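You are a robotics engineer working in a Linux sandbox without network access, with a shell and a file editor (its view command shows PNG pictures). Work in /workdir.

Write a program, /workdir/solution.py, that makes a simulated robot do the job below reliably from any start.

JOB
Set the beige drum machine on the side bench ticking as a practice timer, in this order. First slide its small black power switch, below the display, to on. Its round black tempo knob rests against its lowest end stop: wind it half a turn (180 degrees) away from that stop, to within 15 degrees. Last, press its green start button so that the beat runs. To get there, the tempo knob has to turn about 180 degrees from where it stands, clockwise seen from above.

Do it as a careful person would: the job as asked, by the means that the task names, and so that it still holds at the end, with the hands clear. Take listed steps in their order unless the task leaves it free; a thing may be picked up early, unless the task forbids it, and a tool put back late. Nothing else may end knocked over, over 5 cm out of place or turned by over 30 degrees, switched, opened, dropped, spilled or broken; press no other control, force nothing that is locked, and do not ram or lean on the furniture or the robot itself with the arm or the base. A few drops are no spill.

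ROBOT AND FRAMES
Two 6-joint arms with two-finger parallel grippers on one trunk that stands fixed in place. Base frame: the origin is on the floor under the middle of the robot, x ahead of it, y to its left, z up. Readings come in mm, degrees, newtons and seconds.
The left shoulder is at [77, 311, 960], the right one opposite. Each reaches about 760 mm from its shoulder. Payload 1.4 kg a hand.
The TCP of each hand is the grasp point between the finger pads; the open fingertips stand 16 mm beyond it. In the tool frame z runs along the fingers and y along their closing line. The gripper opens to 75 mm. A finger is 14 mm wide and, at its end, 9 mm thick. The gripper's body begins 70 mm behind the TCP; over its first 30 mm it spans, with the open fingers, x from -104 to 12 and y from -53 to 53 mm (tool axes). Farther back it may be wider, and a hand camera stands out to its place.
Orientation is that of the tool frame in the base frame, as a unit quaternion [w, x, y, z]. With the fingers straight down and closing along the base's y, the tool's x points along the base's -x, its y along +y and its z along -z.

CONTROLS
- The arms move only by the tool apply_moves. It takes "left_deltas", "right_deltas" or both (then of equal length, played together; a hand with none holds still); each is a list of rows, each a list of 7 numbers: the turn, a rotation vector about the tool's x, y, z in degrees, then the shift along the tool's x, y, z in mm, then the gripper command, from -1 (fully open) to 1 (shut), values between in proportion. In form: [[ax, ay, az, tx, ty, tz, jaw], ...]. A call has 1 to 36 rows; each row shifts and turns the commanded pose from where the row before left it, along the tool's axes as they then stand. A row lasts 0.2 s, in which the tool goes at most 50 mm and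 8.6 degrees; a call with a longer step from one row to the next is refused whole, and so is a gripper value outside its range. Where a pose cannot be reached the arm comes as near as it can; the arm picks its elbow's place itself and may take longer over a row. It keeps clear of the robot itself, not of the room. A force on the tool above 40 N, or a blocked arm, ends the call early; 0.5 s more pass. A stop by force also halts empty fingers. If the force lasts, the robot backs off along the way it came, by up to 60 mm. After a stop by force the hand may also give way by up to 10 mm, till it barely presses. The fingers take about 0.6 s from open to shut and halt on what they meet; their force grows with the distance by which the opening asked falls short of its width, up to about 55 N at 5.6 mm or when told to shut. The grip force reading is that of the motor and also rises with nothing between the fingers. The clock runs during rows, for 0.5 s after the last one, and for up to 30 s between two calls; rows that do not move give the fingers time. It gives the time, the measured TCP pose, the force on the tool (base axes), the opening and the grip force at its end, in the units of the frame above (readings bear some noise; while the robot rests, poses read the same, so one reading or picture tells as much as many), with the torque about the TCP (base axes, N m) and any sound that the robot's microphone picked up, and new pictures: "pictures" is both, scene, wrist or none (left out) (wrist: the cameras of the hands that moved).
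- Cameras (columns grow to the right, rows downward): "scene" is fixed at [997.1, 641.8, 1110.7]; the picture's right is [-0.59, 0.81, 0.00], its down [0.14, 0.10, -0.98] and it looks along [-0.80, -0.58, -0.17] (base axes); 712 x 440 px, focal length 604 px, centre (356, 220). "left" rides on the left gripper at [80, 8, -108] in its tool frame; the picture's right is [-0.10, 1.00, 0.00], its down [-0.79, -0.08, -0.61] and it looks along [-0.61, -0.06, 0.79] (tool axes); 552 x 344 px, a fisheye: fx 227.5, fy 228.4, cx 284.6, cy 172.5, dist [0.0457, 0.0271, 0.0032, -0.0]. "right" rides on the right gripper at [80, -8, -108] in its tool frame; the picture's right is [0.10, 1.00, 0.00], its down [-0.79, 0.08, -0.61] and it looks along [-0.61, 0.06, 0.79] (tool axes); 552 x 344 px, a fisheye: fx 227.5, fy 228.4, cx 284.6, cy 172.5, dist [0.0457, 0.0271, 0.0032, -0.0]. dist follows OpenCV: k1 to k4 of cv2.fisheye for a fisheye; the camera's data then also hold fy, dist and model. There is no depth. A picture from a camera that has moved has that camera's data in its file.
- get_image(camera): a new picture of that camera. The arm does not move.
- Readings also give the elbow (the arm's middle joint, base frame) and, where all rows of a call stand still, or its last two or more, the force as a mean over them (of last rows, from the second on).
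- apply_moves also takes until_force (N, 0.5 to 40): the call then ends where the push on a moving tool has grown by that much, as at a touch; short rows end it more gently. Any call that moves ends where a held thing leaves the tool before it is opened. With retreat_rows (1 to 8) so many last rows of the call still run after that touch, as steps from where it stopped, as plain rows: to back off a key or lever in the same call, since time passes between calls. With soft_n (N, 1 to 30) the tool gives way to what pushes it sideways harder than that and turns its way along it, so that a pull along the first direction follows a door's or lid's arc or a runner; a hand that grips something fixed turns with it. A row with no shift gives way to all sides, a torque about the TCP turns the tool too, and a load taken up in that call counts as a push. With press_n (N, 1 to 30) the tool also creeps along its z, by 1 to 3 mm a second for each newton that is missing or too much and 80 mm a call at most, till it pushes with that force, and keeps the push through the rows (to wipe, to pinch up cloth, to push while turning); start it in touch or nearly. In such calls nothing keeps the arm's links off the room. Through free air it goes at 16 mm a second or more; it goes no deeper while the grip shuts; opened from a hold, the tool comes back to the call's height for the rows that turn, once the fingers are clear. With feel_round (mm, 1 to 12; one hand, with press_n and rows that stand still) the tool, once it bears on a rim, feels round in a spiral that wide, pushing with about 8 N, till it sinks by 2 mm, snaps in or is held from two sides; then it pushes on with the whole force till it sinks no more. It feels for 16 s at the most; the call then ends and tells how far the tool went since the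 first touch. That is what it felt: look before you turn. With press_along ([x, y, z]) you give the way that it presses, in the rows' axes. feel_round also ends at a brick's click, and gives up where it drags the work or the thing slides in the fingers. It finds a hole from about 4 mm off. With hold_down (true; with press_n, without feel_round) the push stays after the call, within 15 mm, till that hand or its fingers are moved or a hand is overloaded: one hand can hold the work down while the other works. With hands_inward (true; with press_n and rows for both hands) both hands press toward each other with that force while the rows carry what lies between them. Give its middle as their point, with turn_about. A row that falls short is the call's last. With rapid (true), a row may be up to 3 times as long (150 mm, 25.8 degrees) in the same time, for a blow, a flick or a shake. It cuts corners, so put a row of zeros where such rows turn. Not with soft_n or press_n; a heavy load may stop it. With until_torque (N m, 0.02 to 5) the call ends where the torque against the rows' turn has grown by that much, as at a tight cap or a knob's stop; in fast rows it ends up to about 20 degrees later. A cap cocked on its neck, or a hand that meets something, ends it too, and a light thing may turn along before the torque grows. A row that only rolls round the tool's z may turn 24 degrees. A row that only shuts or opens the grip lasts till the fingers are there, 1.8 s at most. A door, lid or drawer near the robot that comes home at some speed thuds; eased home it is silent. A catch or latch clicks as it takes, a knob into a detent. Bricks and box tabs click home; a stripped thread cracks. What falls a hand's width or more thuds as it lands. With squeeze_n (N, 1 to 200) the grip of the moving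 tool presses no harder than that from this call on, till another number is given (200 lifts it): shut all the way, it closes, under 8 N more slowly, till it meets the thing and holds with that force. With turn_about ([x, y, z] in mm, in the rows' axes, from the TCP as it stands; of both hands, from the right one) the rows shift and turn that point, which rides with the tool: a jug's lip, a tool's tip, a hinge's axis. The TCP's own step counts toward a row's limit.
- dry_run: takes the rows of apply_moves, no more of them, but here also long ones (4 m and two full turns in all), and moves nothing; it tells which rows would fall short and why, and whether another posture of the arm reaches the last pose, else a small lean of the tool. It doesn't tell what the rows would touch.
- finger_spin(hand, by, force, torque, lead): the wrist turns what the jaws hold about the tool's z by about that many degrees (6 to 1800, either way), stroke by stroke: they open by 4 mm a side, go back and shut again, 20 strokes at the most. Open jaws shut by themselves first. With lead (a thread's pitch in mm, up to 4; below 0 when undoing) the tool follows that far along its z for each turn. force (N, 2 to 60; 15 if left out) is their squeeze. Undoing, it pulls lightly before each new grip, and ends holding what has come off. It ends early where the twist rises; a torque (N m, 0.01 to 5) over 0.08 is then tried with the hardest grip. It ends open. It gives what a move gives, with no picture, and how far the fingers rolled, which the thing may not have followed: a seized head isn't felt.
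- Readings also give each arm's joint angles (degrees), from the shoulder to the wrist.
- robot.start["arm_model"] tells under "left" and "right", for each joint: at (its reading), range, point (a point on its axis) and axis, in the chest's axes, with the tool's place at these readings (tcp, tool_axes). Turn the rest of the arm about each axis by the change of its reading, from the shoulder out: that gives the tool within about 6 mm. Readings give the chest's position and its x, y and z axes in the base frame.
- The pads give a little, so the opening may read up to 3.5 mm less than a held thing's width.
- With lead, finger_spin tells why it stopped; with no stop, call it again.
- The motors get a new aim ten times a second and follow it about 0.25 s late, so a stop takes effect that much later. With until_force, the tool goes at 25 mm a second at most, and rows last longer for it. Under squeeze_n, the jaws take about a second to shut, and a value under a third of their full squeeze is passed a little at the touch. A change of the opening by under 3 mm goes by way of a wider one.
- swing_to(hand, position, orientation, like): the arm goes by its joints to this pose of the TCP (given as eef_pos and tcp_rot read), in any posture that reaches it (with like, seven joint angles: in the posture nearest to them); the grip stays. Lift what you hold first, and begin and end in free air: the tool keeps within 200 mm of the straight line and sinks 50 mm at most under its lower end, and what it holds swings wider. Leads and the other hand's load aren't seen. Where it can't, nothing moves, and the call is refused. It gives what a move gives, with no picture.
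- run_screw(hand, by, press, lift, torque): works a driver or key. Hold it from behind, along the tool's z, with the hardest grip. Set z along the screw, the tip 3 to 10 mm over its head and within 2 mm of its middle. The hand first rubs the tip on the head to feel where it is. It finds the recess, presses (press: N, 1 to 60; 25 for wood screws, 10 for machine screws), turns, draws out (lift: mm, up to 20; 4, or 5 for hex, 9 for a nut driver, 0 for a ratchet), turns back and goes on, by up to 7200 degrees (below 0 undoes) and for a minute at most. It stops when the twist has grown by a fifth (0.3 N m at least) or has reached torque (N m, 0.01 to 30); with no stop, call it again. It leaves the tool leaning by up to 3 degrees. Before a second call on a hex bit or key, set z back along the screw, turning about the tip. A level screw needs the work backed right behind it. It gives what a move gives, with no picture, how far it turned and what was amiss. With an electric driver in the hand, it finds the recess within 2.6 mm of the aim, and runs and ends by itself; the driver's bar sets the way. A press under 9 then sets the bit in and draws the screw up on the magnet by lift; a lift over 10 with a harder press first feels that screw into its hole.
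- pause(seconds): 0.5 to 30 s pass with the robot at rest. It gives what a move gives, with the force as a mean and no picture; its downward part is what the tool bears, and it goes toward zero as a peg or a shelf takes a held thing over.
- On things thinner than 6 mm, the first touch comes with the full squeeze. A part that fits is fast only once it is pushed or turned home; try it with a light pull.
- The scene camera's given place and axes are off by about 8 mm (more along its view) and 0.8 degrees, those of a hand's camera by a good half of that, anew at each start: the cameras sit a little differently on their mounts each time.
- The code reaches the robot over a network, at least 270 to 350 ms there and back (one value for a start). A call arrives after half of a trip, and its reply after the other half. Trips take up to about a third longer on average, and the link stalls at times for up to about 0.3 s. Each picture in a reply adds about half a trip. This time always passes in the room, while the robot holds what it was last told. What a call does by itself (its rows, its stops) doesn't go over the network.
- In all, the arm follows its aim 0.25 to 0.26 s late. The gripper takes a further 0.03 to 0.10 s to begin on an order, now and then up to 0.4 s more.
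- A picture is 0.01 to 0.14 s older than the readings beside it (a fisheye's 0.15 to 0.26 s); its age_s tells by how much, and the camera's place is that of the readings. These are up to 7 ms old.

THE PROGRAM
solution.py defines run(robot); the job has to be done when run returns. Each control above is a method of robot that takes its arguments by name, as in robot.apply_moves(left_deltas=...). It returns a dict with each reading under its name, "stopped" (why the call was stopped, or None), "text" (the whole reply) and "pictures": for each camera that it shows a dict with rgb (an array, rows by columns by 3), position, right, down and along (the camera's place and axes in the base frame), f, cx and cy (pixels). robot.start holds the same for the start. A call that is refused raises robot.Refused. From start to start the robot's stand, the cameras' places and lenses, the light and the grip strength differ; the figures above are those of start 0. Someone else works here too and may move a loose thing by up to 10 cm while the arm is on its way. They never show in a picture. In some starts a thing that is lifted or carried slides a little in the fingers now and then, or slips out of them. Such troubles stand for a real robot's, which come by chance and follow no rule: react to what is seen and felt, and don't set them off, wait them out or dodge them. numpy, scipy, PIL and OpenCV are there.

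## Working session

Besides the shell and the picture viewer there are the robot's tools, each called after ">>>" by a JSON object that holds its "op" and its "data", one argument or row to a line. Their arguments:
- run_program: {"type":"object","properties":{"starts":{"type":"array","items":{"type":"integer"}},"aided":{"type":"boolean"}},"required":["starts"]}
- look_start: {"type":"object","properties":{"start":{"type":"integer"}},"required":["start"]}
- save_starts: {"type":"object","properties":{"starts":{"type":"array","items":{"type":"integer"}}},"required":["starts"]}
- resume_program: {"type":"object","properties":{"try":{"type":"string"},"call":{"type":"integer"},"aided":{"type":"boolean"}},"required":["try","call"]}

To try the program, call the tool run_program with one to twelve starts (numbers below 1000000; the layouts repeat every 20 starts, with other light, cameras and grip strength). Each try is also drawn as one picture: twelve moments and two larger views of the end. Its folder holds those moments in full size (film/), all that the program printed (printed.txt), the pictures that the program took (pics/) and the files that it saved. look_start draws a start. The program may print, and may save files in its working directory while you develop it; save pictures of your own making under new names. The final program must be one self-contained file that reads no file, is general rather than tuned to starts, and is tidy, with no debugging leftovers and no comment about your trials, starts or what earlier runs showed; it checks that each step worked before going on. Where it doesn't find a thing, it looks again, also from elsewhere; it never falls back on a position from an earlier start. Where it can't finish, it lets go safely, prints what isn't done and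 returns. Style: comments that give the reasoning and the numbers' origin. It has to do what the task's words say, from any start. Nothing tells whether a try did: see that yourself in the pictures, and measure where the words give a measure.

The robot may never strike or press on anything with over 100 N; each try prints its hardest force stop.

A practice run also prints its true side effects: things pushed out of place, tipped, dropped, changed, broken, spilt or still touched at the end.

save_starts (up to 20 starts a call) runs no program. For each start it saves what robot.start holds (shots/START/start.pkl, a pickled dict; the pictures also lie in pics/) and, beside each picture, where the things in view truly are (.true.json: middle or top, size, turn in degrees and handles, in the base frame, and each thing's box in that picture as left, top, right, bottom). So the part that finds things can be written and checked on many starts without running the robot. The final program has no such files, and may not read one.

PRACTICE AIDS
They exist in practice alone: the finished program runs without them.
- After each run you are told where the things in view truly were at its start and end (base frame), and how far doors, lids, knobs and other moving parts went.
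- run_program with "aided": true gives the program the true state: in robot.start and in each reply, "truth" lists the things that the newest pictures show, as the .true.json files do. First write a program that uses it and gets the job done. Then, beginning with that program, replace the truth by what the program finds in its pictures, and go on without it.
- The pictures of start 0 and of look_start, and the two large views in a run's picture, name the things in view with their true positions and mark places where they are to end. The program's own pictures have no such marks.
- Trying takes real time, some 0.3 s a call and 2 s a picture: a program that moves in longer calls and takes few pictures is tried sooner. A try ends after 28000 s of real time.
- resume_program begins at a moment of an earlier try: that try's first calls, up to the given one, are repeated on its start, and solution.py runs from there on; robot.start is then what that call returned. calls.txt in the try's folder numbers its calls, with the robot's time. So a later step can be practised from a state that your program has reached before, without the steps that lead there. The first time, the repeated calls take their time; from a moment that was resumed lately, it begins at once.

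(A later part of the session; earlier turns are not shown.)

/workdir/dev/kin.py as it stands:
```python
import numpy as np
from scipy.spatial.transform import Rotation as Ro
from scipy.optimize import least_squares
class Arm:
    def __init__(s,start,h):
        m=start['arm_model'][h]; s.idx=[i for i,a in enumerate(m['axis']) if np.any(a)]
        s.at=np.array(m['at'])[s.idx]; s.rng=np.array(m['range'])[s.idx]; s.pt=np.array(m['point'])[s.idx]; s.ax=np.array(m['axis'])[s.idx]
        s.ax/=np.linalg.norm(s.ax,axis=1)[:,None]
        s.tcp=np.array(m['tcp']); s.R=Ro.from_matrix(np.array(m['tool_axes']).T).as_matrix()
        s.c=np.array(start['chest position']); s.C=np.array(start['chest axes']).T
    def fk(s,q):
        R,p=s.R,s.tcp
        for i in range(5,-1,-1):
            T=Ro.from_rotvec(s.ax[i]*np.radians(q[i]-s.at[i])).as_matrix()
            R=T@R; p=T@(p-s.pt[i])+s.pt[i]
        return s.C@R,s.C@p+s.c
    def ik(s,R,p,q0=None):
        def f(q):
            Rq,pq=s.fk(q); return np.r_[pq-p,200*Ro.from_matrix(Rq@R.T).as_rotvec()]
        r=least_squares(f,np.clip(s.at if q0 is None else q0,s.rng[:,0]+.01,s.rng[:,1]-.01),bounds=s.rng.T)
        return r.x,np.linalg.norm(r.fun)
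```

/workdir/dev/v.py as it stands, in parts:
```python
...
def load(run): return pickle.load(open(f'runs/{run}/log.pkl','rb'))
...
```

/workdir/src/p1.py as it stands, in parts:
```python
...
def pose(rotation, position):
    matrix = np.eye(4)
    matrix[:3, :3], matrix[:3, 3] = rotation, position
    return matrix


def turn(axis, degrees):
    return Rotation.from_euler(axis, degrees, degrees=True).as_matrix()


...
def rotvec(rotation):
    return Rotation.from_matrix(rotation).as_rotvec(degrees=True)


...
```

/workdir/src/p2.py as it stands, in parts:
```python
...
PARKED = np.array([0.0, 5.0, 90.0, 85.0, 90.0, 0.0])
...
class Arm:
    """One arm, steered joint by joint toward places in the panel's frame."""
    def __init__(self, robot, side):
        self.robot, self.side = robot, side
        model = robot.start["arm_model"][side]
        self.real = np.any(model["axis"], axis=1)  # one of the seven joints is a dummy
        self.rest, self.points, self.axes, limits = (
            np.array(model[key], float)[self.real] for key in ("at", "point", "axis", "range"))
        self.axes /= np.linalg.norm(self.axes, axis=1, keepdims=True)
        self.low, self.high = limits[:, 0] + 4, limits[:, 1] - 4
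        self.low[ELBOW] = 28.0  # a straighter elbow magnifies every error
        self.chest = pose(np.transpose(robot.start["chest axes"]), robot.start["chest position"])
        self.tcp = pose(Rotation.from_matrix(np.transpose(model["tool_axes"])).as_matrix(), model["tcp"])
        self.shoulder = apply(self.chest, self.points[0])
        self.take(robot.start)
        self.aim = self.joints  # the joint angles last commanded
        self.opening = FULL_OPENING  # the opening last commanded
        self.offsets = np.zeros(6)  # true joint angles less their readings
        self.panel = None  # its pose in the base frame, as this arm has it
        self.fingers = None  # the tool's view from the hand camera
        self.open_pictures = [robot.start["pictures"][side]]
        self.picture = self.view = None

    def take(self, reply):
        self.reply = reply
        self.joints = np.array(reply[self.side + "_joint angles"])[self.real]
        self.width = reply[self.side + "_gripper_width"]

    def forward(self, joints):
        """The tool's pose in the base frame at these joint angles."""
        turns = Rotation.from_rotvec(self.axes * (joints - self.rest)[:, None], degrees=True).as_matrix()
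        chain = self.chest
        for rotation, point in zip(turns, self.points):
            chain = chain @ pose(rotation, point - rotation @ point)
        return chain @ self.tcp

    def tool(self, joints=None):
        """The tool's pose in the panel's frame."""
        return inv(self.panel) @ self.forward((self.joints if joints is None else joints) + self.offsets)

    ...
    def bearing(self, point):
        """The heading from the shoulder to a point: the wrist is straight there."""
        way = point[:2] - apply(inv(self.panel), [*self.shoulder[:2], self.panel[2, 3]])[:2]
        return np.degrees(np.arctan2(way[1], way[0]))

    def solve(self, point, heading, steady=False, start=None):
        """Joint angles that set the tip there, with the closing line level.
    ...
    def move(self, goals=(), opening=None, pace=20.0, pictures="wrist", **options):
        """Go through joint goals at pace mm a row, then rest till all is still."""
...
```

>>> {"op": "run_program", "data": {
  "starts": [2],
  "aided": true
}}

```text
start 2: the program ran to its end; ended at 59 s after 43 calls; force stops 0; side effects: none; picture: runs/006_start2/film.png
truly, at the start (base frame, mm): drum machine power switch middle [464.0, 78.0, 788.0], slid to 0.0 (shut 0.0, open 11.0); tempo knob middle [496.0, -42.0, 792.0], turned to 0.0 degrees (shut 0.0, open 270.0); start button middle [494.0, -80.0, 786.0], slid to -0.0 (shut 0.0, open 2.0); clap pad middle [424.0, -69.0, 787.0], slid to -0.0 (shut 0.0, open 2.0); hat pad middle [424.0, -23.0, 787.0], slid to -0.0 (shut 0.0, open 2.0); snare pad middle [424.0, 23.0, 787.0], slid to -0.0 (shut 0.0, open 2.0); kick pad middle [424.0, 69.0, 787.0], slid to -0.0 (shut 0.0, open 2.0); drum machine middle [460.0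, 0.0, 770.0], turned -90.0 degrees
truly, at the end (base frame, mm): drum machine power switch middle [464.0, 78.0, 788.0], slid to 0.0 (shut 0.0, open 11.0); tempo knob middle [496.0, -42.0, 792.0], turned to 0.0 degrees (shut 0.0, open 270.0); start button middle [494.0, -80.0, 786.0], slid to -0.0 (shut 0.0, open 2.0); clap pad middle [424.0, -69.0, 787.0], slid to -0.0 (shut 0.0, open 2.0); drum machine middle [460.0, 0.0, 770.0], turned -90.0 degrees; hat pad middle [424.0, -23.0, 787.0], slid to -0.0 (shut 0.0, open 2.0); snare pad middle [424.0, 23.0, 787.0], slid to -0.0 (shut 0.0, open 2.0); kick pad middle [424.0, 69.0, 787.0], slid to -0.0 (shut 0.0, open 2.0); orange usb stick middle [612.0, 140.0, 757.0], turned -90.0 degrees; record button middle [681.0, -210.0, 784.0], slid to -0.0 (shut 0.0, open 2.0); recorder power switch middle [659.0, -234.0, 786.0], slid to 0.0 (shut 0.0, open 11.0); recorder phantom power button middle [685.0, -235.0, 784.0], slid to -0.0 (shut 0.0, open 2.0); field recorder middle [710.0, -230.0, 768.0], turned -79.0 degrees; yellow jack plug middle [647.0, 220.0, 759.0], turned -129.0 degrees; headphone plug middle [660.0, -367.0, 759.0], turned 90.0 degrees; yellow jack plug middle [647.0, 280.0, 759.0], turned 126.0 degrees
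truly, parts that move: drum machine power switch slides from 0 (shut) to 11 (open) mm: 0 at the start, 0 to 0 on the way, 0 at the end; tempo knob turns from 0 (shut) to 270 (open) degrees: 0 at the start, 0 to 0 on the way, 0 at the end; start button slides from 0 (shut) to 2 (open) mm: -0 at the start, -0 to -0 on the way, -0 at the end; clap pad slides from 0 (shut) to 2 (open) mm: -0 at the start, -0 to -0 on the way, -0 at the end; hat pad slides from 0 (shut) to 2 (open) mm: -0 at the start, -0 to -0 on the way, -0 at the end; snare pad slides from 0 (shut) to 2 (open) mm: -0 at the start, -0 to -0 on the way, -0 at the end; kick pad slides from 0 (shut) to 2 (open) mm: -0 at the start, -0 to -0 on the way, -0 at the end; record button slides from 0 (shut) to 2 (open) mm: -0 at the start, -0 to -0 on the way, -0 at the end
45.7  35.4  35.6] [ 6.3  4.8  0.0]
goal [ 45.7  35.4  31.6]
   t17.8 [ 0.1  0.4  0.1 -0.2  0.5  0.2] [ 45.3  35.0  30.2] [-6.2 -3.1 -0.5]
   t18.9 [ 0.1  0.4  0.1 -0.2  0.5  0.2] [ 45.3  35.0  30.2] [-6.5 -3.3  0.1]
   t19.9 [ 0.1  0.4  0.2 -0.2  0.5  0.2] [ 45.1  35.4  30.6] [-6.1 -3.5  0.0]
   t21.0 [ 0.1  0.4  0.2 -0.2  0.5  0.2] [ 45.1  35.4  30.6] [-5.6 -3.5 -0.1]
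   t22.1 [ 0.1  0.4  0.2 -0.2  0.5  0.2] [ 45.1  35.4  30.6] [-5.6 -3.1  0.1]
   t23.1 [ 0.1  0.4  0.2 -0.2  0.5  0.2] [ 45.1  35.4  30.6] [-5.0 -3.3  0.5]
goal [ 48.1  35.4  30.6]
   t26.1 [-0.2  0.3 -0.9  0.6  0.3 -0.3] [ 50.3  31.8  25.2] [-3.2 -1.8 -0.1]
   t27.3 [-0.2  0.3 -0.9  0.6  0.3 -0.3] [ 50.3  31.8  25.2] [-4.4 -1.6 -0.6]
   t28.3 [-0.2  0.3 -0.9  0.6  0.3 -0.3] [ 50.3  31.8  25.2] [-3.8 -2.4 -1.6]
   t29.5 [-0.2  0.3 -0.9  0.6  0.3 -0.3] [ 50.3  31.8  25.2] [-2.5 -1.7 -0.7]
   t30.6 [-0.2  0.3 -0.9  0.6  0.3 -0.3] [ 50.3  31.8  25.2] [-3.6 -1.7 -1.0]
   t31.7 [-0.2  0.3 -0.9  0.6  0.3 -0.3] [ 50.3  31.8  25.2] [-3.7 -2.1 -0.3]
goal [ 50.3  31.8  28.2]
   t35.0 [ 0.1 -0.8  0.5 -0.2  0.4  0.3] [ 48.7  33.4  32.1] [ 2.6  2.8 -0.3]
   t36.1 [ 0.1 -0.8  0.4 -0.2  0.4  0.3] [ 48.9  33.0  31.7] [ 4.1  1.5  0.0]
   t37.2 [ 0.1 -0.8  0.4 -0.2  0.4  0.3] [ 48.9  33.0  31.7] [ 3.7  2.9 -0.3]
   t38.3 [ 0.1 -0.8  0.4 -0.2  0.4  0.3] [ 48.9  33.0  31.7] [ 3.2  2.1  0.1]
   t39.4 [ 0.1 -0.8  0.4 -0.2  0.4  0.3] [ 48.9  33.0  31.7] [ 4.1  1.8 -0.3]
   t40.5 [ 0.1 -0.8  0.4 -0.2  0.4  0.3] [ 48.9  33.0  31.7] [ 4.4  1.8 -0.8]
goal [ 45.9  35.0  31.7]
   t43.4 [ 0.0 -0.7  1.1 -0.8 -0.3  0.1] [ 44.7  35.9  35.4] [ 3.5  1.1  1.0]
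   t44.5 [ 0.0 -0.7  1.1 -0.8 -0.3  0.1] [ 44.7  35.9  35.4] [ 3.3  0.9  0.6]
   t45.6 [ 0.0 -0.7  1.1 -0.8 -0.3  0.1] [ 44.7  35.9  35.4] [ 2.3  1.7 -0.4]
   t46.7 [ 0.0 -0.7  1.1 -0.8 -0.3  0.1] [ 44.7  35.9  35.4] [ 2.8  1.5 -0.4]
   t47.7 [ 0.0 -0.7  1.1 -0.8 -0.3  0.1] [ 44.7  35.9  35.4] [ 3.2  1.6  0.9]
   t48.8 [ 0.0 -0.7  1.1 -0.8 -0.3  0.1] [ 44.7  35.9  35.4] [ 2.0  1.0  0.1]
goal [ 44.7  35.9  32.4]
   t52.2 [ 0.0 -0.2  1.9 -1.1 -0.1 -0.2] [ 45.2  36.3  29.6] [ 1.6  2.2  1.2]
   t53.4 [ 0.0 -0.2  1.9 -1.1 -0.1 -0.2] [ 45.2  36.3  29.6] [ 2.2  0.7  1.8]
   t54.4 [ 0.0 -0.2  1.9 -1.1 -0.1 -0.2] [ 45.2  36.3  29.6] [ 0.3  2.0  1.0]
   t55.4 [ 0.0 -0.2  1.9 -1.1 -0.1 -0.2] [ 45.2  36.3  29.6] [ 0.7  0.5  1.4]
   t56.5 [ 0.0 -0.2  1.9 -1.1 -0.1 -0.2] [ 45.2  36.3  29.6] [ 1.0  0.4  1.2]
   t57.6 [ 0.0 -0.2  1.9 -1.1 -0.1 -0.2] [ 45.2  36.3  29.6] [ 1.5  0.7  1.4]
```

```bash
cd /workdir; cat src/p1.py src/p2.py > dev/sol.py; cat > dev/j2.py <<'E'
import sys; sys.path.insert(0,'dev')
from sol import *
import pickle
np.set_printoptions(precision=2,suppress=True,linewidth=200,sign=' ',floatmode='fixed')
class R: pass
def tau(a,r,h):
    q=np.array(r[h+'_joint angles'])[a.real]; T0=a.forward(q); J=[]
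    for i in range(6):
        d=np.zeros(6); d[i]=1e-3; T=a.forward(q+d)
        J.append(np.r_[(T[:3,3]-T0[:3,3])/1000/np.radians(1e-3),rotvec(T[:3,:3]@T0[:3,:3].T)/1e-3])
    return -np.array(J)@np.r_[r.get(h+'_mean force',r[h+'_wrist_force']),r[h+'_moment']],q,T0
L=pickle.load(open('runs/005_start2/log.pkl','rb')); r=R(); r.start=L[0]['reply']; a=Arm(r,'right')
for i in range(19,58):
    e=L[i]
    if 'aim' in e:
        t,q,T=tau(a,e['reply'],'right'); C=a.forward(e['aim'])
        print(i,'lag',(e['aim']-q)[:4],'tau',t[:4],'cart',turn('z',-28)@(C[:3,3]-T[:3,3]),rotvec(C[:3,:3]@T[:3,:3].T), 'fkerr %.1f'%np.linalg.norm(T[:3,3]-e['reply']['right_eef_pos']))
L=pickle.load(open('runs/004_start8/log.pkl','rb')); r=R(); r.start=L[0]; a=Arm(r,'right')
from kin import Arm as K
k=K(L[0],'right')
for i in range(8,31):
    t,q,T=tau(a,L[i],'right'); qc,_=k.ik(*L[i]['cmd'][1:3],q)
    print(i,'lag',(qc-q)[:4],'tau',t[:4])
E
python dev/j2.py
```

```text
19 lag [-0.02  1.08 -1.19  0.06] tau [ 0.03 -0.83 -1.50 -1.46] cart [ 3.15 -0.75 -3.48] [-0.19 -0.17  0.06] fkerr 0.4
20 lag [-0.17  1.56 -1.64  0.72] tau [-0.29 -0.69 -1.37 -1.47] cart [ 0.47 -0.63 -6.01] [-0.05  0.70  0.03] fkerr 0.4
21 lag [-0.25 -0.14  0.27 -0.37] tau [-0.09 -0.38 -0.42 -0.29] cart [ 0.80 -2.01  0.00] [ 0.21 -0.18  0.02] fkerr 0.4
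22 lag [-0.21 -1.64  1.17 -0.84] tau [-0.12 -1.36 -1.33 -0.83] cart [ 2.27 -2.25  8.64] [ 0.52 -1.22 -0.02] fkerr 0.4
23 lag [ 0.01 -1.42  0.87 -0.50] tau [-0.04 -0.47 -0.13  0.16] cart [ 1.44  0.25  8.22] [ 0.54 -0.88 -0.24] fkerr 0.3
24 lag [ 0.17 -1.09  0.37 -0.27] tau [ 0.22 -0.59 -0.17  0.19] cart [ 1.79  1.79  7.53] [ 0.52 -0.81 -0.15] fkerr 0.5
25 lag [-0.17  0.18  0.77 -0.37] tau [-0.29  0.17 -0.22 -0.40] cart [-2.01 -2.41 -4.97] [-0.56  0.34 -0.56] fkerr 0.1
26 lag [ 0.10 -0.65  0.97 -0.57] tau [ 0.25 -1.43 -1.89 -1.52] cart [-0.33  2.12  1.25] [ 0.54 -0.03  0.50] fkerr 0.4
27 lag [ 0.21  0.71  0.27 -0.21] tau [ 0.13  0.21 -0.23 -0.45] cart [-2.07  2.30 -7.16] [-0.19  0.72  0.58] fkerr 0.4
28 lag [ 0.06  0.01  0.37 -0.16] tau [ 0.21  0.15  0.11  0.03] cart [-1.11  0.49 -1.68] [-0.14  0.20 -0.13] fkerr 0.6
29 lag [ 0.01 -0.10  1.17 -0.75] tau [ 0.13 -1.33 -2.17 -1.97] cart [-1.96 -0.37 -4.21] [-0.26  0.22  0.02] fkerr 0.2
30 lag [-0.12 -0.63  1.47 -0.85] tau [ 0.01  0.16  0.33  0.32] cart [-1.34 -0.68 -1.04] [ 0.18  0.06  0.14] fkerr 0.3
32 lag [-0.12 -0.23  0.77 -0.55] tau [-0.15 -0.86 -1.52 -1.38] cart [-0.54 -0.28 -1.40] [ 0.27  0.13  0.05] fkerr 0.4
33 lag [-0.04 -0.13  0.47  0.57] tau [ 0.03  1.73  2.44  2.04] cart [-4.08 -1.18 -0.88] [-0.69  0.65 -0.43] fkerr 0.7
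34 lag [-0.04 -0.13  0.37 -0.13] tau [-0.17 -0.39 -0.68 -0.59] cart [-0.68 -1.21 -0.57] [-0.32 -0.06 -0.33] fkerr 0.7
35 lag [ 0.12 -0.13  0.27 -0.01] tau [ 0.27  1.22  1.77  1.51] cart [-0.85  1.58 -0.04] [ 0.14  0.20  0.33] fkerr 0.3
36 lag [ 0.05 -0.13 -0.13 -0.33] tau [ 0.25 -0.25 -0.26 -0.18] cart [ 2.36  0.32  1.63] [ 0.23 -0.56  0.05] fkerr 0.5
37 lag [-0.09 -0.64  1.57 -1.16] tau [ 0.05 -0.87 -1.23 -1.03] cart [-0.48  0.07 -1.44] [ 0.40 -0.05  0.18] fkerr 0.5
38 lag [ 0.03  0.63  0.57  0.37] tau [ 0.03  1.78  1.57  0.87] cart [-6.09  0.10 -7.56] [-0.76  1.39  0.05] fkerr 0.4
39 lag [-0.10 -0.89  0.97 -0.44] tau [-0.26  0.16  0.55  0.62] cart [-0.20 -0.40  3.35] [ 0.33 -0.21 -0.17] fkerr 0.3
40 lag [-0.15 -1.07  0.77 -0.58] tau [-0.08 -0.59 -0.57 -0.33] cart [ 1.90 -1.84  5.63] [ 0.30 -0.86 -0.04] fkerr 0.6
41 lag [-0.02 -1.11  0.67 -0.56] tau [ 0.05 -0.35 -0.11  0.08] cart [ 2.23  0.90  6.44] [ 0.81 -0.69  0.16] fkerr 0.2
43 lag [-0.02 -0.61  0.17 -0.16] tau [ 0.23  1.16  1.91  1.70] cart [ 1.47  0.34  4.39] [ 0.44 -0.43  0.04] fkerr 0.5
44 lag [-0.14 -0.81  0.47 -0.11] tau [-0.10 -1.19 -2.02 -1.83] cart [ 0.63 -1.28  4.76] [ 0.16 -0.43 -0.57] fkerr 0.5
45 lag [-0.14 -0.81  0.47 -0.01] tau [ 0.01  0.40  1.16  1.26] cart [ 0.14 -1.42  4.77] [ 0.09 -0.35 -0.37] fkerr 0.4
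46 lag [ 0.10 -0.61  0.37 -0.22] tau [ 0.15 -1.09 -1.25 -0.93] cart [ 0.83  0.98  3.49] [ 0.28 -0.39  0.29] fkerr 0.5
47 lag [ 0.23  0.71 -0.63  0.40] tau [ 0.04  0.18 -0.01 -0.15] cart [-0.84  1.11 -3.28] [-0.50  0.28  0.14] fkerr 0.3
48 lag [-0.01 -0.94  0.37 -0.38] tau [ 0.02  0.13  0.55  0.64] cart [ 2.45 -0.31  6.43] [ 0.40 -0.88  0.07] fkerr 0.5
49 lag [-0.11 -0.74 -0.13  0.41] tau [-0.07  1.03  2.14  2.10] cart [ 0.85 -1.15  6.87] [ 0.16 -0.43 -0.19] fkerr 0.6
50 lag [-0.11 -0.64  0.27 -0.58] tau [ 0.14 -0.65 -0.68 -0.45] cart [ 2.93  0.02  4.26] [ 0.75 -0.67  0.04] fkerr 0.4
52 lag [-0.11 -0.64  0.27 -0.48] tau [ 0.12  1.08  1.89  1.73] cart [ 2.49 -0.52  4.27] [ 0.53 -0.67 -0.09] fkerr 0.1
53 lag [-0.06 -0.44 -0.23  0.33] tau [-0.09 -1.04 -1.77 -1.58] cart [ 1.04 -0.78  4.71] [ 0.06 -0.38 -0.65] fkerr 0.4
54 lag [-0.06 -0.44 -0.23  0.43] tau [ 0.04  0.37  1.12  1.21] cart [ 0.58 -0.86  4.72] [-0.01 -0.29 -0.55] fkerr 0.4
55 lag [ 0.12 -0.24 -0.43  0.19] tau [ 0.16  0.09  0.49  0.58] cart [ 1.71  1.50  3.94] [ 0.37 -0.35  0.25] fkerr 0.3
56 lag [ 0.04  0.50  0.47 -0.53] tau [ 0.08 -0.95 -1.79 -1.72] cart [-1.28  0.11 -6.27] [-0.25  0.36  0.13] fkerr 0.4
57 lag [ 0.02  0.85 -0.33  0.19] tau [ 0.10  0.54  0.28 -0.02] cart [-1.65  0.32 -5.70] [-0.33  0.64 -0.13] fkerr 0.3
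8 lag [ 0.31  0.76 -0.45  0.22] tau [ 0.15 -0.95 -2.01 -1.63]
9 lag [ 0.21  0.69  0.58 -0.64] tau [ 0.30  1.26  1.13  0.47]
10 lag [ 0.21  0.69  0.58 -0.64] tau [ 0.08  0.84  0.61  0.18]
11 lag [ 0.21  0.69  0.58 -0.64] tau [ 0.22  0.77  0.51  0.10]
12 lag [ 0.21  0.69  0.48 -0.64] tau [ 0.09  0.86  0.60  0.17]
13 lag [ 0.21  0.65  0.61 -0.72] tau [ 0.15  0.48 -0.09 -0.36]
14 lag [ 0.21  0.60  0.74 -0.81] tau [ 0.25  0.48  0.13 -0.13]
15 lag [ 0.11  0.66  0.76 -0.69] tau [ 0.21  0.90  0.54  0.06]
16 lag [ 0.11  0.72  0.59 -0.68] tau [ 0.20  0.94  0.85  0.35]
17 lag [ 0.11  0.60  0.34 -0.41] tau [ 0.05  0.39  0.36  0.16]
18 lag [ 0.11  0.49  0.08 -0.04] tau [ 0.18  0.33  0.43  0.27]
19 lag [ 0.11  0.38 -0.18  0.14] tau [ 0.05 -0.20 -0.49 -0.38]
20 lag [ 0.11  0.27 -0.15  0.01] tau [ 0.12 -0.91 -1.78 -1.33]
21 lag [ 0.11  0.17 -0.23 -0.01] tau [ 0.27 -1.20 -1.77 -1.18]
22 lag [ 0.11  0.06  0.10 -0.13] tau [ 0.35 -1.37 -2.23 -1.59]
23 lag [ 0.11 -0.04 -0.19  0.16] tau [ 0.15 -0.37 -0.28 -0.06]
24 lag [ 0.11  0.06  0.10 -0.13] tau [ 0.14 -1.08 -1.89 -1.39]
25 lag [ 0.11  0.17  0.37 -0.51] tau [ 0.31 -0.20 -0.76 -0.69]
26 lag [ 0.11  0.27  0.65 -0.69] tau [ 0.16  0.91  1.03  0.58]
27 lag [ 0.11  0.38  0.62 -0.76] tau [ 0.20  0.97  0.85  0.34]
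28 lag [ 0.11  0.49  0.88 -0.94] tau [-0.14  0.76  0.64  0.25]
29 lag [ 0.11  0.50  0.74 -0.71] tau [ 0.09  0.95  0.99  0.52]
30 lag [ 0.11  0.52  0.59 -0.58] tau [ 0.01  1.04  0.99  0.46]
```

```bash
cd /workdir; cat src/p1.py src/p2.py > solution.py; cat >> solution.py <<'E'

import pickle
np.set_printoptions(precision=1, suppress=True, linewidth=220, sign=' ',floatmode='fixed')
def run(robot):
    a=Arm(robot,'right')
    Arm(robot,'left').move([PARKED],pictures='none')
    rng=np.random.default_rng(1); D=[]
    for x in (510,460,410):
        a.panel=pose(turn('z',-90),[x,0,785])
        P=np.array([42,36,60.]); hd=a.bearing(P)
        a.move([a.solve(P+[0,0,30],hd)],pictures='none')
        a.move([a.solve(P,hd)],pictures='none')
        C=a.forward(a.aim); R=C[:3,:3]; A=a.panel[:3,:3]@turn('z',hd)   # radial, lateral, up
        def go(d,dither=None,n=2):
            rows=[R.T@A@d/n]*n
            if dither is not None:
                pts=[np.zeros(3)]+[np.array(p,float) for p in dither]+[np.zeros(3)]
                rows+=[R.T@A@(q-p) for p,q in zip(pts,pts[1:])]
            rows=[[0,0,0,*map(float,r),-1] for r in rows+[np.zeros(3)]*2]
            a.take(robot.apply_moves(right_deltas=rows,pictures='none')); C[:3,3]+=A@d
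            e=A.T@(np.array(a.reply['right_eef_pos'])-C[:3,3])
            return e
        home=C[:3,3].copy()
        for name,dith in dict(none=None,rad=[(3,0,0),(-3,0,0),(1.5,0,0),(-1.5,0,0)],radlat=[(3,3,0),(-3,-3,0),(2,2,0),(-1.5,-1.5,0),(1,1,0)],vert=[(0,2,8),(0,-2,-6),(0,1,5),(0,-1,-3),(0,0,2)]).items():
            E=[]
            for k in range(14):
                tgt=home+A@(rng.uniform(-1,1,3)*[4,4,8])
                d=A.T@(tgt-C[:3,3]); e=go(d,dith); E.append(e); D.append((x,name,d,e,C.copy(),a.joints))
            print(x,name,'mean',np.mean(E,0),'sd',np.std(E,0),'max',np.abs(E-np.mean(E,0)).max(0))
        go(A.T@(home-C[:3,3]))
    pickle.dump((robot.start,D),open('d.pkl','wb'))
    a.move([PARKED],pictures='none')
E
```

```text
(no output)
```

>>> {"op": "run_program", "data": {
  "starts": [2],
  "aided": true
}}

```text
start 2: the program ran to its end; ended at 455 s after 179 calls; force stops 0; side effects: none; picture: runs/007_start2/film.png
truly, at the start (base frame, mm): drum machine power switch middle [464.0, 78.0, 788.0], slid to 0.0 (shut 0.0, open 11.0); tempo knob middle [496.0, -42.0, 792.0], turned to 0.0 degrees (shut 0.0, open 270.0); start button middle [494.0, -80.0, 786.0], slid to -0.0 (shut 0.0, open 2.0); clap pad middle [424.0, -69.0, 787.0], slid to -0.0 (shut 0.0, open 2.0); hat pad middle [424.0, -23.0, 787.0], slid to -0.0 (shut 0.0, open 2.0); snare pad middle [424.0, 23.0, 787.0], slid to -0.0 (shut 0.0, open 2.0); kick pad middle [424.0, 69.0, 787.0], slid to -0.0 (shut 0.0, open 2.0); drum machine middle [460.0, 0.0, 770.0], turned -90.0 degrees
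truly, at the end (base frame, mm): drum machine power switch middle [464.0, 78.0, 788.0], slid to 0.0 (shut 0.0, open 11.0); tempo knob middle [496.0, -42.0, 792.0], turned to 0.0 degrees (shut 0.0, open 270.0); start button middle [494.0, -80.0, 786.0], slid to -0.0 (shut 0.0, open 2.0); kick pad middle [424.0, 69.0, 787.0], slid to -0.0 (shut 0.0, open 2.0); clap pad middle [424.0, -69.0, 787.0], slid to -0.0 (shut 0.0, open 2.0); snare pad middle [424.0, 23.0, 787.0], slid to -0.0 (shut 0.0, open 2.0); hat pad middle [424.0, -23.0, 787.0], slid to -0.0 (shut 0.0, open 2.0); drum machine middle [460.0, 0.0, 770.0], turned -90.0 degrees; yellow jack plug middle [647.0, 280.0, 759.0], turned 126.0 degrees; orange usb stick middle [612.0, 140.0, 757.0], turned -90.0 degrees; blue jack plug middle [647.0, 370.0, 759.0], turned -129.0 degrees; yellow jack plug middle [647.0, 220.0, 759.0], turned -129.0 degrees; headphone plug middle [660.0, -367.0, 759.0], turned 90.0 degrees; blue jack plug middle [647.0, 430.0, 759.0], turned 126.0 degrees
truly, parts that move: drum machine power switch slides from 0 (shut) to 11 (open) mm: 0 at the start, 0 to 0 on the way, 0 at the end; tempo knob turns from 0 (shut) to 270 (open) degrees: 0 at the start, 0 to 0 on the way, 0 at the end; start button slides from 0 (shut) to 2 (open) mm: -0 at the start, -0 to -0 on the way, -0 at the end; clap pad slides from 0 (shut) to 2 (open) mm: -0 at the start, -0 to -0 on the way, -0 at the end; hat pad slides from 0 (shut) to 2 (open) mm: -0 at the start, -0 to -0 on the way, -0 at the end; snare pad slides from 0 (shut) to 2 (open) mm: -0 at the start, -0 to -0 on the way, -0 at the end; kick pad slides from 0 (shut) to 2 (open) mm: -0 at the start, -0 to -0 on the way, -0 at the end
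510 none mean [ 0.4  1.3  1.1] sd [ 1.4  1.0  4.6] max [ 3.2  1.9  8.9]
510 rad mean [-2.6  0.3 -3.8] sd [ 1.3  1.0  2.4] max [ 2.4  1.7  4.2]
510 radlat mean [-1.8  0.9 -3.1] sd [ 0.8  0.5  2.6] max [ 1.6  0.9  5.5]
510 vert mean [-2.0  0.5 -4.2] sd [ 1.2  0.6  4.6] max [ 2.0  1.3  9.3]
460 none mean [-2.0  0.8 -2.8] sd [ 1.6  1.2  4.8] max [ 2.4  2.1  8.2]
460 rad mean [-2.3  0.9 -3.0] sd [ 0.5  1.2  1.4] max [ 1.0  2.3  3.2]
460 radlat mean [-1.0  0.8 -0.7] sd [ 0.8  0.6  1.9] max [ 1.4  1.2  3.4]
460 vert mean [-1.2  0.6  0.0] sd [ 1.0  0.6  3.9] max [ 2.2  1.2  6.1]
410 none mean [-1.9  1.5 -1.2] sd [ 0.8  1.0  3.3] max [ 1.8  2.0  5.4]
410 rad mean [-2.0  1.6 -1.4] sd [ 0.8  1.0  2.3] max [ 2.1  1.4  3.7]
410 radlat mean [-2.0  1.5  0.2] sd [ 0.9  0.3  2.5] max [ 1.3  0.7  3.8]
410 vert mean [-2.0  1.8  1.5] sd [ 1.2  0.7  3.5] max [ 2.3  1.4  6.1]
```

```bash
cd /workdir; cat > dev/j3.py <<'E'
import sys; sys.path.insert(0,'dev')
import pickle,numpy as np
from kin import Arm as K
np.set_printoptions(precision=2,suppress=True,linewidth=200,sign=' ',floatmode='fixed')
st,D=pickle.load(open('runs/007_start2/d.pkl','rb')); k=K(st,'right'); p=None
for x,name,d,e,C,q in D:
    qc,_=k.ik(C[:3,:3],C[:3,3],q)
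    if p is not None and name in('none','rad') and x!=410: print(x,name,'d',d[[0,2]],'e',e[[0,2]],'dqc',(qc-pc)[1:4],'dq',(q-p)[1:4],'lag',(qc-q)[1:4])
    p,pc=q,qc
E
python dev/j3.py
```

```text
510 none d [ 3.49  4.47] e [ 1.51  4.28] dqc [  4.84 -10.68   5.84] dq [  4.20 -10.00   5.00] lag [ 0.12  0.67 -0.20]
510 none d [-0.97  2.02] e [ 1.90  4.46] dqc [-1.02  1.60 -0.57] dq [ 0.10 -0.70  0.60] lag [-1.01  2.97 -1.37]
510 none d [-6.40 -0.18] e [-1.39 -4.35] dqc [-6.07 12.07 -6.00] dq [-6.60 15.00 -7.20] lag [-0.48  0.03 -0.17]
510 none d [ 2.42 -3.76] e [ 1.33  5.20] dqc [ 1.38 -1.85  0.47] dq [ 0.60 -2.30  0.50] lag [ 0.30  0.49 -0.20]
510 none d [ 0.99  1.60] e [ 0.77  3.71] dqc [ 0.93 -2.20  1.26] dq [ 0.40 -0.90  0.60] lag [ 0.84 -0.81  0.46]
510 none d [-2.00  5.56] e [ 0.80 -1.45] dqc [-1.00  0.69  0.31] dq [ 0.00 -0.10  0.50] lag [-0.16 -0.02  0.27]
510 none d [ 0.62  3.69] e [ 1.59  4.86] dqc [ 1.03 -2.87  1.85] dq [ 0.50 -3.10  2.10] lag [ 0.36  0.21  0.02]
510 none d [ 5.45 -7.03] e [ 1.00  3.70] dqc [  7.15 -12.76   5.60] dq [ 5.20 -8.70  3.50] lag [ 2.32 -3.85  2.12]
510 none d [-5.48  6.86] e [-2.83 -7.76] dqc [-7.19 12.88 -5.69] dq [-4.10  9.10 -3.30] lag [-0.78 -0.07 -0.27]
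510 none d [ 1.91 -5.54] e [ 2.00  6.28] dqc [ 0.94 -0.59 -0.35] dq [ 0.20 -2.00  0.00] lag [-0.03  1.34 -0.62]
510 none d [ 2.08  4.70] e [ 0.94  4.48] dqc [  5.66 -12.48   6.79] dq [ 3.40 -7.60  4.30] lag [ 2.22 -3.54  1.88]
510 none d [-5.90 -7.33] e [-1.53 -6.49] dqc [ -8.92  19.50 -10.55] dq [-5.90 15.70 -8.50] lag [-0.80  0.26 -0.18]
510 none d [ 0.18  6.29] e [-0.45 -2.89] dqc [ 0.64 -2.69  2.05] dq [-0.10 -1.80  1.50] lag [-0.06 -0.63  0.37]
510 rad d [ 4.24 -0.20] e [-0.68  0.42] dqc [ 4.07 -8.02  3.95] dq [ 3.80 -8.40  4.30] lag [ 0.21 -0.25  0.02]
510 rad d [-0.67 -1.39] e [-0.20 -1.69] dqc [-1.15  2.61 -1.46] dq [-0.90  2.70 -1.60] lag [-0.04 -0.34  0.16]
510 rad d [-2.89 -1.12] e [-0.60 -2.08] dqc [-2.68  5.56 -2.87] dq [-2.50  5.20 -2.60] lag [-0.22  0.02 -0.11]
510 rad d [ 5.11  1.91] e [-4.38 -6.88] dqc [  6.72 -13.86   7.13] dq [ 3.00 -5.40  2.80] lag [ 3.51 -8.44  4.22]
510 rad d [-4.77  0.85] e [-2.33 -3.83] dqc [-6.14 12.08 -5.94] dq [-3.90  6.90 -3.50] lag [ 1.27 -3.26  1.78]
510 rad d [ 5.36 -6.13] e [-3.62 -4.89] dqc [ 4.63 -7.80  3.17] dq [ 3.30 -4.90  1.90] lag [ 2.60 -6.16  3.05]
510 rad d [-4.70  2.78] e [-3.54 -3.48] dqc [-4.49  8.28 -3.80] dq [-3.70  6.30 -2.90] lag [ 1.81 -4.18  2.15]
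510 rad d [ 3.57 -5.82] e [-2.35 -0.85] dqc [ 2.38 -3.37  0.99] dq [ 2.10 -3.20  0.90] lag [ 2.09 -4.35  2.24]
510 rad d [-4.04  8.37] e [-3.26 -4.43] dqc [-2.49  3.00 -0.51] dq [-2.20  3.20 -0.70] lag [ 1.81 -4.55  2.43]
510 rad d [ 5.99 -5.17] e [-1.83 -0.56] dqc [  6.57 -11.93   5.36] dq [ 3.30 -6.20  2.20] lag [  5.07 -10.29   5.60]
510 rad d [-0.55  1.72] e [-3.27 -5.48] dqc [-0.48  0.58 -0.09] dq [ 0.20  0.20  0.20] lag [ 4.39 -9.91  5.30]
510 rad d [-6.96  5.27] e [-3.43 -5.75] dqc [-7.07 12.87 -5.80] dq [-4.40  7.50 -3.00] lag [ 1.72 -4.54  2.51]
510 rad d [ 6.42 -4.14] e [-3.18 -5.31] dqc [  6.34 -11.65   5.32] dq [ 3.80 -6.60  2.60] lag [ 4.26 -9.59  5.22]
510 rad d [-4.65 -7.18] e [-4.24 -7.93] dqc [-6.03 13.64 -7.61] dq [-3.30  8.80 -5.10] lag [ 1.53 -4.75  2.71]
460 none d [-2.39  4.13] e [-4.03 -8.17] dqc [-4.20 10.85  2.87] dq [-3.80  9.80  3.50] lag [ 0.88 -3.53  2.05]
460 none d [ 1.27 -6.04] e [-3.52 -2.53] dqc [ 0.51  0.38 -0.90] dq [ 0.10  0.00 -0.40] lag [ 1.29 -3.14  1.56]
460 none d [ 0.17 -5.83] e [-0.71  0.79] dqc [ 0.00  1.32 -1.32] dq [ 0.00  0.50 -1.20] lag [ 1.29 -2.32  1.43]
460 none d [ 0.90  4.30] e [-0.79  0.69] dqc [ 0.55 -2.05  1.50] dq [ 0.00 -1.00  0.70] lag [ 1.84 -3.37  2.23]
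460 none d [ 2.04 -1.22] e [-0.40  2.61] dqc [ 1.11 -1.88  0.77] dq [ 0.50 -1.20  0.40] lag [ 2.45 -4.05  2.60]
460 none d [ 1.25  1.51] e [-0.56  2.21] dqc [ 0.84 -1.99  1.14] dq [ 0.70 -1.50  0.90] lag [ 2.59 -4.53  2.85]
460 none d [ 0.75  8.73] e [-0.91  2.68] dqc [ 1.20 -4.36  3.16] dq [ 0.40 -3.00  2.40] lag [ 3.40 -5.90  3.60]
460 none d [-3.15 -3.50] e [-2.47 -4.52] dqc [-2.45  5.61 -3.15] dq [ 0.10  2.40 -1.10] lag [ 0.85 -2.69  1.55]
460 none d [-1.94 -9.66] e [-3.80 -8.56] dqc [-1.32  4.77 -3.45] dq [-0.90  4.90 -3.60] lag [ 0.42 -2.82  1.71]
460 none d [ 0.67  7.21] e [-1.93 -6.87] dqc [ 0.48 -2.57  2.09] dq [-0.10 -1.90  1.40] lag [ 1.00 -3.49  2.40]
460 none d [-2.55  1.36] e [-3.87 -8.23] dqc [-1.32  2.26 -0.93] dq [-0.90  1.90 -0.40] lag [ 0.58 -3.14  1.86]
460 none d [ 2.08  0.69] e [-1.40 -1.22] dqc [ 1.13 -2.35  1.22] dq [-0.10 -1.80  0.70] lag [ 1.81 -3.69  2.38]
460 none d [ 3.79 -0.05] e [ 0.32  3.03] dqc [ 2.33 -4.53  2.20] dq [ 1.80 -4.40  2.00] lag [ 2.34 -3.82  2.58]
460 none d [-4.59 -5.61] e [ -4.46 -10.96] dqc [-2.88  6.89 -4.01] dq [-0.40  5.40 -2.80] lag [-0.14 -2.33  1.38]
460 rad d [-1.70  4.62] e [-2.44 -4.38] dqc [-0.78  0.46  0.32] dq [-1.80  0.90  0.00] lag [ 0.88 -2.77  1.70]
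460 rad d [ 5.59  1.15] e [-2.12 -1.52] dqc [ 3.20 -6.47  3.27] dq [ 2.10 -5.10  2.50] lag [ 1.97 -4.14  2.47]
460 rad d [-5.92  1.01] e [-1.23 -3.13] dqc [-3.34  6.26 -2.92] dq [-2.30  4.70 -2.20] lag [ 0.93 -2.58  1.75]
460 rad d [ 4.29  4.44] e [-2.50 -3.67] dqc [ 2.61 -6.08  3.46] dq [ 2.50 -5.80  3.60] lag [ 1.05 -2.86  1.62]
460 rad d [ -3.33 -12.93] e [-2.98 -4.04] dqc [-2.24  7.29 -5.05] dq [-1.60  6.20 -4.30] lag [ 0.41 -1.77  0.87]
460 rad d [ 4.50 -0.16] e [-2.82 -4.58] dqc [ 2.36 -4.55  2.18] dq [ 2.20 -4.10  1.90] lag [ 0.57 -2.22  1.15]
460 rad d [-5.37  0.92] e [-2.66 -4.21] dqc [-2.77  5.17 -2.39] dq [-2.50  4.40 -2.00] lag [ 0.30 -1.45  0.76]
460 rad d [  3.93  12.25] e [-1.88  0.24] dqc [ 2.48 -7.60  5.12] dq [ 1.30 -6.30  4.40] lag [ 1.48 -2.75  1.48]
460 rad d [ 3.34 -4.57] e [-1.91 -3.18] dqc [ 1.98 -2.83  0.86] dq [ 2.70 -3.30  1.10] lag [ 0.76 -2.28  1.23]
460 rad d [ -0.87 -10.38] e [-2.33 -3.40] dqc [-1.13  4.58 -3.45] dq [-1.00  4.20 -3.20] lag [ 0.63 -1.90  0.98]
460 rad d [-5.82  1.14] e [-2.35 -2.44] dqc [-3.06  5.69 -2.63] dq [-2.90  5.20 -2.30] lag [ 0.46 -1.41  0.65]
460 rad d [ 3.85  2.73] e [-2.70 -3.27] dqc [ 2.03 -4.55  2.52] dq [ 2.10 -4.40  2.50] lag [ 0.39 -1.56  0.67]
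460 rad d [-2.49  7.63] e [-2.00 -3.39] dqc [-1.15  0.51  0.65] dq [-1.20  0.60  0.40] lag [ 0.44 -1.65  0.92]
460 rad d [  2.90 -11.31] e [-1.63 -0.58] dqc [ 1.30  0.05 -1.35] dq [ 1.30 -0.70 -0.70] lag [ 0.43 -0.90  0.27]
```

```bash
cd /workdir; sed -i 's/self.low\[ELBOW\] = 28.0/self.low[ELBOW] = 45.0/' src/p2.py; cat src/p1.py src/p2.py > solution.py; cat >> solution.py <<'E'

import pickle
np.set_printoptions(precision=1, suppress=True, linewidth=220, sign=' ',floatmode='fixed')
def run(robot):
    a=Arm(robot,'right')
    Arm(robot,'left').move([PARKED],pictures='none')
    rng=np.random.default_rng(1); D=[]
    for x in (510,460,410):
        a.panel=pose(turn('z',-90),[x,0,785])
        P=np.array([42,36,45.]); hd=a.bearing(P)
        a.move([a.solve(P+[0,0,30],hd)],pictures='none')
        a.move([a.solve(P,hd)],pictures='none')
        print(a.joints,np.degrees(np.arccos(-a.tool()[2,2])))
        C=a.forward(a.aim); R=C[:3,:3]; A=a.panel[:3,:3]@turn('z',hd)   # radial, lateral, up
        def go(d,hook,n):
            hook=np.array(hook,float)
            rows=[R.T@A@(d+hook)/2]*2+[np.zeros(3)]+[-R.T@A@hook/n]*n
            rows=[[0,0,0,*map(float,r),-1] for r in rows+[np.zeros(3)]*2]
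            a.take(robot.apply_moves(right_deltas=rows,pictures='none')); C[:3,3]+=A@d
            if 'reach' in a.reply['text']: print('REACH')
            return A.T@(np.array(a.reply['right_eef_pos'])-C[:3,3])
        home=C[:3,3].copy()
        for name,(hook,n) in dict(in2=((5,3,5),2),in5=((5,3,5),5),inbig=((7,4,10),5),out=((-7,4,16),5),down=((0,4,18),5)).items():
            E=[]
            for k in range(11):
                tgt=home+A@(rng.uniform(-1,1,3)*[3,3,5])
                d=A.T@(tgt-C[:3,3]); e=go(d,hook,n); E.append(e); D.append((x,name,d,e,C.copy(),a.joints))
            E=np.array(E[1:])
            print(x,name,'mean',np.mean(E,0),'sd',np.std(E,0),'max',np.abs(E-np.mean(E,0)).max(0))
        go(A.T@(home-C[:3,3]),(0,0,0),1)
    pickle.dump((robot.start,D),open('d.pkl','wb'))
    a.move([PARKED],pictures='none')
E
```

```text
(no output)
```

>>> {"op": "run_program", "data": {
  "starts": [2,7],
  "aided": true
}}

```text
start 2: the program ran to its end; ended at 487 s after 176 calls; force stops 0; side effects: none; picture: runs/008_start2/film.png
truly, at the start (base frame, mm): drum machine power switch middle [464.0, 78.0, 788.0], slid to 0.0 (shut 0.0, open 11.0); tempo knob middle [496.0, -42.0, 792.0], turned to 0.0 degrees (shut 0.0, open 270.0); start button middle [494.0, -80.0, 786.0], slid to -0.0 (shut 0.0, open 2.0); clap pad middle [424.0, -69.0, 787.0], slid to -0.0 (shut 0.0, open 2.0); hat pad middle [424.0, -23.0, 787.0], slid to -0.0 (shut 0.0, open 2.0); snare pad middle [424.0, 23.0, 787.0], slid to -0.0 (shut 0.0, open 2.0); kick pad middle [424.0, 69.0, 787.0], slid to -0.0 (shut 0.0, open 2.0); drum machine middle [460.0, 0.0, 770.0], turned -90.0 degrees
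truly, at the end (base frame, mm): drum machine power switch middle [464.0, 78.0, 788.0], slid to 0.0 (shut 0.0, open 11.0); tempo knob middle [496.0, -42.0, 792.0], turned to 0.0 degrees (shut 0.0, open 270.0); start button middle [494.0, -80.0, 786.0], slid to -0.0 (shut 0.0, open 2.0); clap pad middle [424.0, -69.0, 787.0], slid to -0.0 (shut 0.0, open 2.0); kick pad middle [424.0, 69.0, 787.0], slid to -0.0 (shut 0.0, open 2.0); hat pad middle [424.0, -23.0, 787.0], slid to -0.0 (shut 0.0, open 2.0); snare pad middle [424.0, 23.0, 787.0], slid to -0.0 (shut 0.0, open 2.0); drum machine middle [460.0, 0.0, 770.0], turned -90.0 degrees; yellow jack plug middle [647.0, 280.0, 759.0], turned 126.0 degrees; orange usb stick middle [612.0, 140.0, 757.0], turned -90.0 degrees; blue jack plug middle [647.0, 370.0, 759.0], turned -129.0 degrees; yellow jack plug middle [647.0, 220.0, 759.0], turned -129.0 degrees; headphone plug middle [660.0, -367.0, 759.0], turned 90.0 degrees; blue jack plug middle [647.0, 430.0, 759.0], turned 126.0 degrees
truly, parts that move: drum machine power switch slides from 0 (shut) to 11 (open) mm: 0 at the start, 0 to 0 on the way, 0 at the end; tempo knob turns from 0 (shut) to 270 (open) degrees: 0 at the start, 0 to 0 on the way, 0 at the end; start button slides from 0 (shut) to 2 (open) mm: -0 at the start, -0 to -0 on the way, -0 at the end; clap pad slides from 0 (shut) to 2 (open) mm: -0 at the start, -0 to -0 on the way, -0 at the end; hat pad slides from 0 (shut) to 2 (open) mm: -0 at the start, -0 to -0 on the way, -0 at the end; snare pad slides from 0 (shut) to 2 (open) mm: -0 at the start, -0 to -0 on the way, -0 at the end; kick pad slides from 0 (shut) to 2 (open) mm: -0 at the start, -0 to -0 on the way, -0 at the end
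[27.8 59.8 44.9 53.9 90.2 -0.1] 21.40606508639644
510 in2 mean [-2.4  2.0 -9.8] sd [ 0.9  0.7  1.9] max [ 2.0  1.4  3.5]
510 in5 mean [-1.5  1.1 -9.2] sd [ 0.6  1.0  0.8] max [ 0.9  1.6  1.4]
510 inbig mean [-0.1  1.1 -9.6] sd [ 0.7  0.6  0.6] max [ 1.5  1.2  1.0]
510 out mean [ 2.8 -0.1  2.5] sd [ 1.1  0.5  0.7] max [ 2.4  0.8  1.4]
510 down mean [ 3.3 -1.2 -4.4] sd [ 0.9  0.7  3.1] max [ 1.5  1.1  7.0]
[ 30.6  63.0  41.6  67.0  89.8   0.1] 8.407627598408801
460 in2 mean [  0.5  -2.8 -13.1] sd [ 0.8  0.6  1.4] max [ 1.2  1.3  2.4]
460 in5 mean [ 3.1 -2.3 -8.8] sd [ 0.6  0.9  0.9] max [ 0.9  1.4  1.5]
460 inbig mean [ 2.8 -2.1 -8.4] sd [ 0.7  0.7  0.6] max [ 1.4  1.1  1.1]
460 out mean [ 2.1 -1.6  0.4] sd [ 0.7  0.7  0.6] max [ 1.5  1.3  1.3]
460 down mean [ 2.2 -0.1 -6.1] sd [ 0.9  0.6  3.2] max [ 1.3  1.0  6.3]
[ 33.7  48.2  66.9  54.4  89.8   0.0] 10.507138486136848
410 in2 mean [ 2.1 -0.2 -9.2] sd [ 0.9  0.6  2.5] max [ 1.8  1.4  4.1]
410 in5 mean [ 3.7  0.2 -8.7] sd [ 1.7  0.6  3.6] max [ 3.3  1.0  6.4]
410 inbig mean [ 4.4  0.7 -9.0] sd [ 0.7  0.5  1.8] max [ 1.3  0.7  3.0]
410 out mean [ 4.4  1.1 -0.8] sd [ 0.6  0.4  0.5] max [ 0.9  0.8  0.7]
410 down mean [ 8.0  2.9  0.7] sd [ 1.5  0.7  3.2] max [ 2.1  1.1  4.8]

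start 7: the program ran to its end; ended at 481 s after 176 calls; force stops 0; side effects: none; picture: runs/008_start7/film.png
truly, at the start (base frame, mm): drum machine power switch middle [414.0, 78.0, 788.0], slid to 0.0 (shut 0.0, open 11.0); tempo knob middle [446.0, -42.0, 792.0], turned to 0.0 degrees (shut 0.0, open 270.0); start button middle [444.0, -80.0, 786.0], slid to -0.0 (shut 0.0, open 2.0); clap pad middle [374.0, -69.0, 787.0], slid to -0.0 (shut 0.0, open 2.0); hat pad middle [374.0, -23.0, 787.0], slid to -0.0 (shut 0.0, open 2.0); snare pad middle [374.0, 23.0, 787.0], slid to -0.0 (shut 0.0, open 2.0); drum machine middle [410.0, 0.0, 770.0], turned -90.0 degrees; kick pad middle [374.0, 69.0, 787.0], slid to -0.0 (shut 0.0, open 2.0); blue jack plug middle [597.0, 430.0, 759.0], turned 126.0 degrees; blue jack plug middle [597.0, 370.0, 759.0], turned -129.0 degrees
truly, at the end (base frame, mm): drum machine power switch middle [414.0, 78.0, 788.0], slid to 0.0 (shut 0.0, open 11.0); tempo knob middle [446.0, -42.0, 792.0], turned to 0.0 degrees (shut 0.0, open 270.0); start button middle [444.0, -80.0, 786.0], slid to -0.0 (shut 0.0, open 2.0); kick pad middle [374.0, 69.0, 787.0], slid to -0.0 (shut 0.0, open 2.0); clap pad middle [374.0, -69.0, 787.0], slid to -0.0 (shut 0.0, open 2.0); hat pad middle [374.0, -23.0, 787.0], slid to -0.0 (shut 0.0, open 2.0); snare pad middle [374.0, 23.0, 787.0], slid to -0.0 (shut 0.0, open 2.0); recorder power switch middle [609.0, -234.0, 786.0], slid to 0.0 (shut 0.0, open 11.0); yellow jack plug middle [597.0, 280.0, 759.0], turned 126.0 degrees; blue jack plug middle [597.0, 370.0, 759.0], turned -129.0 degrees; yellow jack plug middle [597.0, 220.0, 759.0], turned -129.0 degrees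; orange usb stick middle [562.0, 140.0, 757.0], turned -90.0 degrees; drum machine middle [410.0, 0.0, 770.0], turned -90.0 degrees; headphone plug middle [610.0, -367.0, 759.0], turned 90.0 degrees; blue jack plug middle [597.0, 430.0, 759.0], turned 126.0 degrees; record button middle [631.0, -210.0, 784.0], slid to -0.0 (shut 0.0, open 2.0)
truly, parts that move: drum machine power switch slides from 0 (shut) to 11 (open) mm: 0 at the start, 0 to 0 on the way, 0 at the end; tempo knob turns from 0 (shut) to 270 (open) degrees: 0 at the start, 0 to 0 on the way, 0 at the end; start button slides from 0 (shut) to 2 (open) mm: -0 at the start, -0 to -0 on the way, -0 at the end; clap pad slides from 0 (shut) to 2 (open) mm: -0 at the start, -0 to -0 on the way, -0 at the end; hat pad slides from 0 (shut) to 2 (open) mm: -0 at the start, -0 to -0 on the way, -0 at the end; snare pad slides from 0 (shut) to 2 (open) mm: -0 at the start, -0 to -0 on the way, -0 at the end; kick pad slides from 0 (shut) to 2 (open) mm: -0 at the start, -0 to -0 on the way, -0 at the end; record button slides from 0 (shut) to 2 (open) mm: -0 at the start, -0 to -0 on the way, -0 at the end
[ 28.1  59.5  45.0  54.2  90.2   0.2] 21.306993597066466
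510 in2 mean [-1.0  1.5 -5.3] sd [ 0.6  0.8  2.3] max [ 0.8  1.2  3.5]
510 in5 mean [-0.8  1.2 -6.0] sd [ 0.6  0.9  2.2] max [ 0.8  1.2  3.1]
510 inbig mean [-1.1  1.0 -9.4] sd [ 0.5  0.8  0.6] max [ 0.9  1.4  1.5]
510 out mean [ 0.5  0.7  3.2] sd [ 0.7  0.8  0.8] max [ 1.3  1.3  1.5]
510 down mean [ 2.4 -0.3 -0.0] sd [ 1.3  0.7  3.4] max [ 3.0  1.4  7.5]
[30.6 59.4 45.1 63.1 89.9 -0.1] 12.406486104796231
460 in2 mean [ -1.4  -2.0 -10.0] sd [ 0.8  0.8  1.8] max [ 1.3  1.4  2.9]
460 in5 mean [-1.7 -1.4 -8.7] sd [ 0.7  0.9  2.8] max [ 1.3  1.3  4.4]
460 inbig mean [ -3.8  -0.8 -13.4] sd [ 0.3  0.9  0.9] max [ 0.6  1.3  2.4]
460 out mean [-5.0  0.1 -2.8] sd [ 0.7  0.8  0.6] max [ 1.2  1.8  1.3]
460 down mean [-2.9  2.3 -4.5] sd [ 0.9  1.0  3.5] max [ 1.6  1.6  5.8]
[ 33.9  46.8  69.2  53.5  90.1   0.3] 10.506569345888709
410 in2 mean [-3.4  2.9 -8.0] sd [ 0.9  0.7  2.7] max [ 1.8  1.8  4.5]
410 in5 mean [-1.9  3.8 -7.2] sd [ 1.1  0.6  2.6] max [ 2.0  1.3  3.9]
410 inbig mean [-2.1  4.7 -7.5] sd [ 0.7  0.7  2.3] max [ 1.4  1.4  4.5]
410 out mean [-2.6  5.4  0.4] sd [ 0.7  0.7  0.4] max [ 1.4  1.3  1.0]
410 down mean [ 0.9  6.6  2.1] sd [ 0.8  0.5  2.8] max [ 1.3  0.8  3.6]
```

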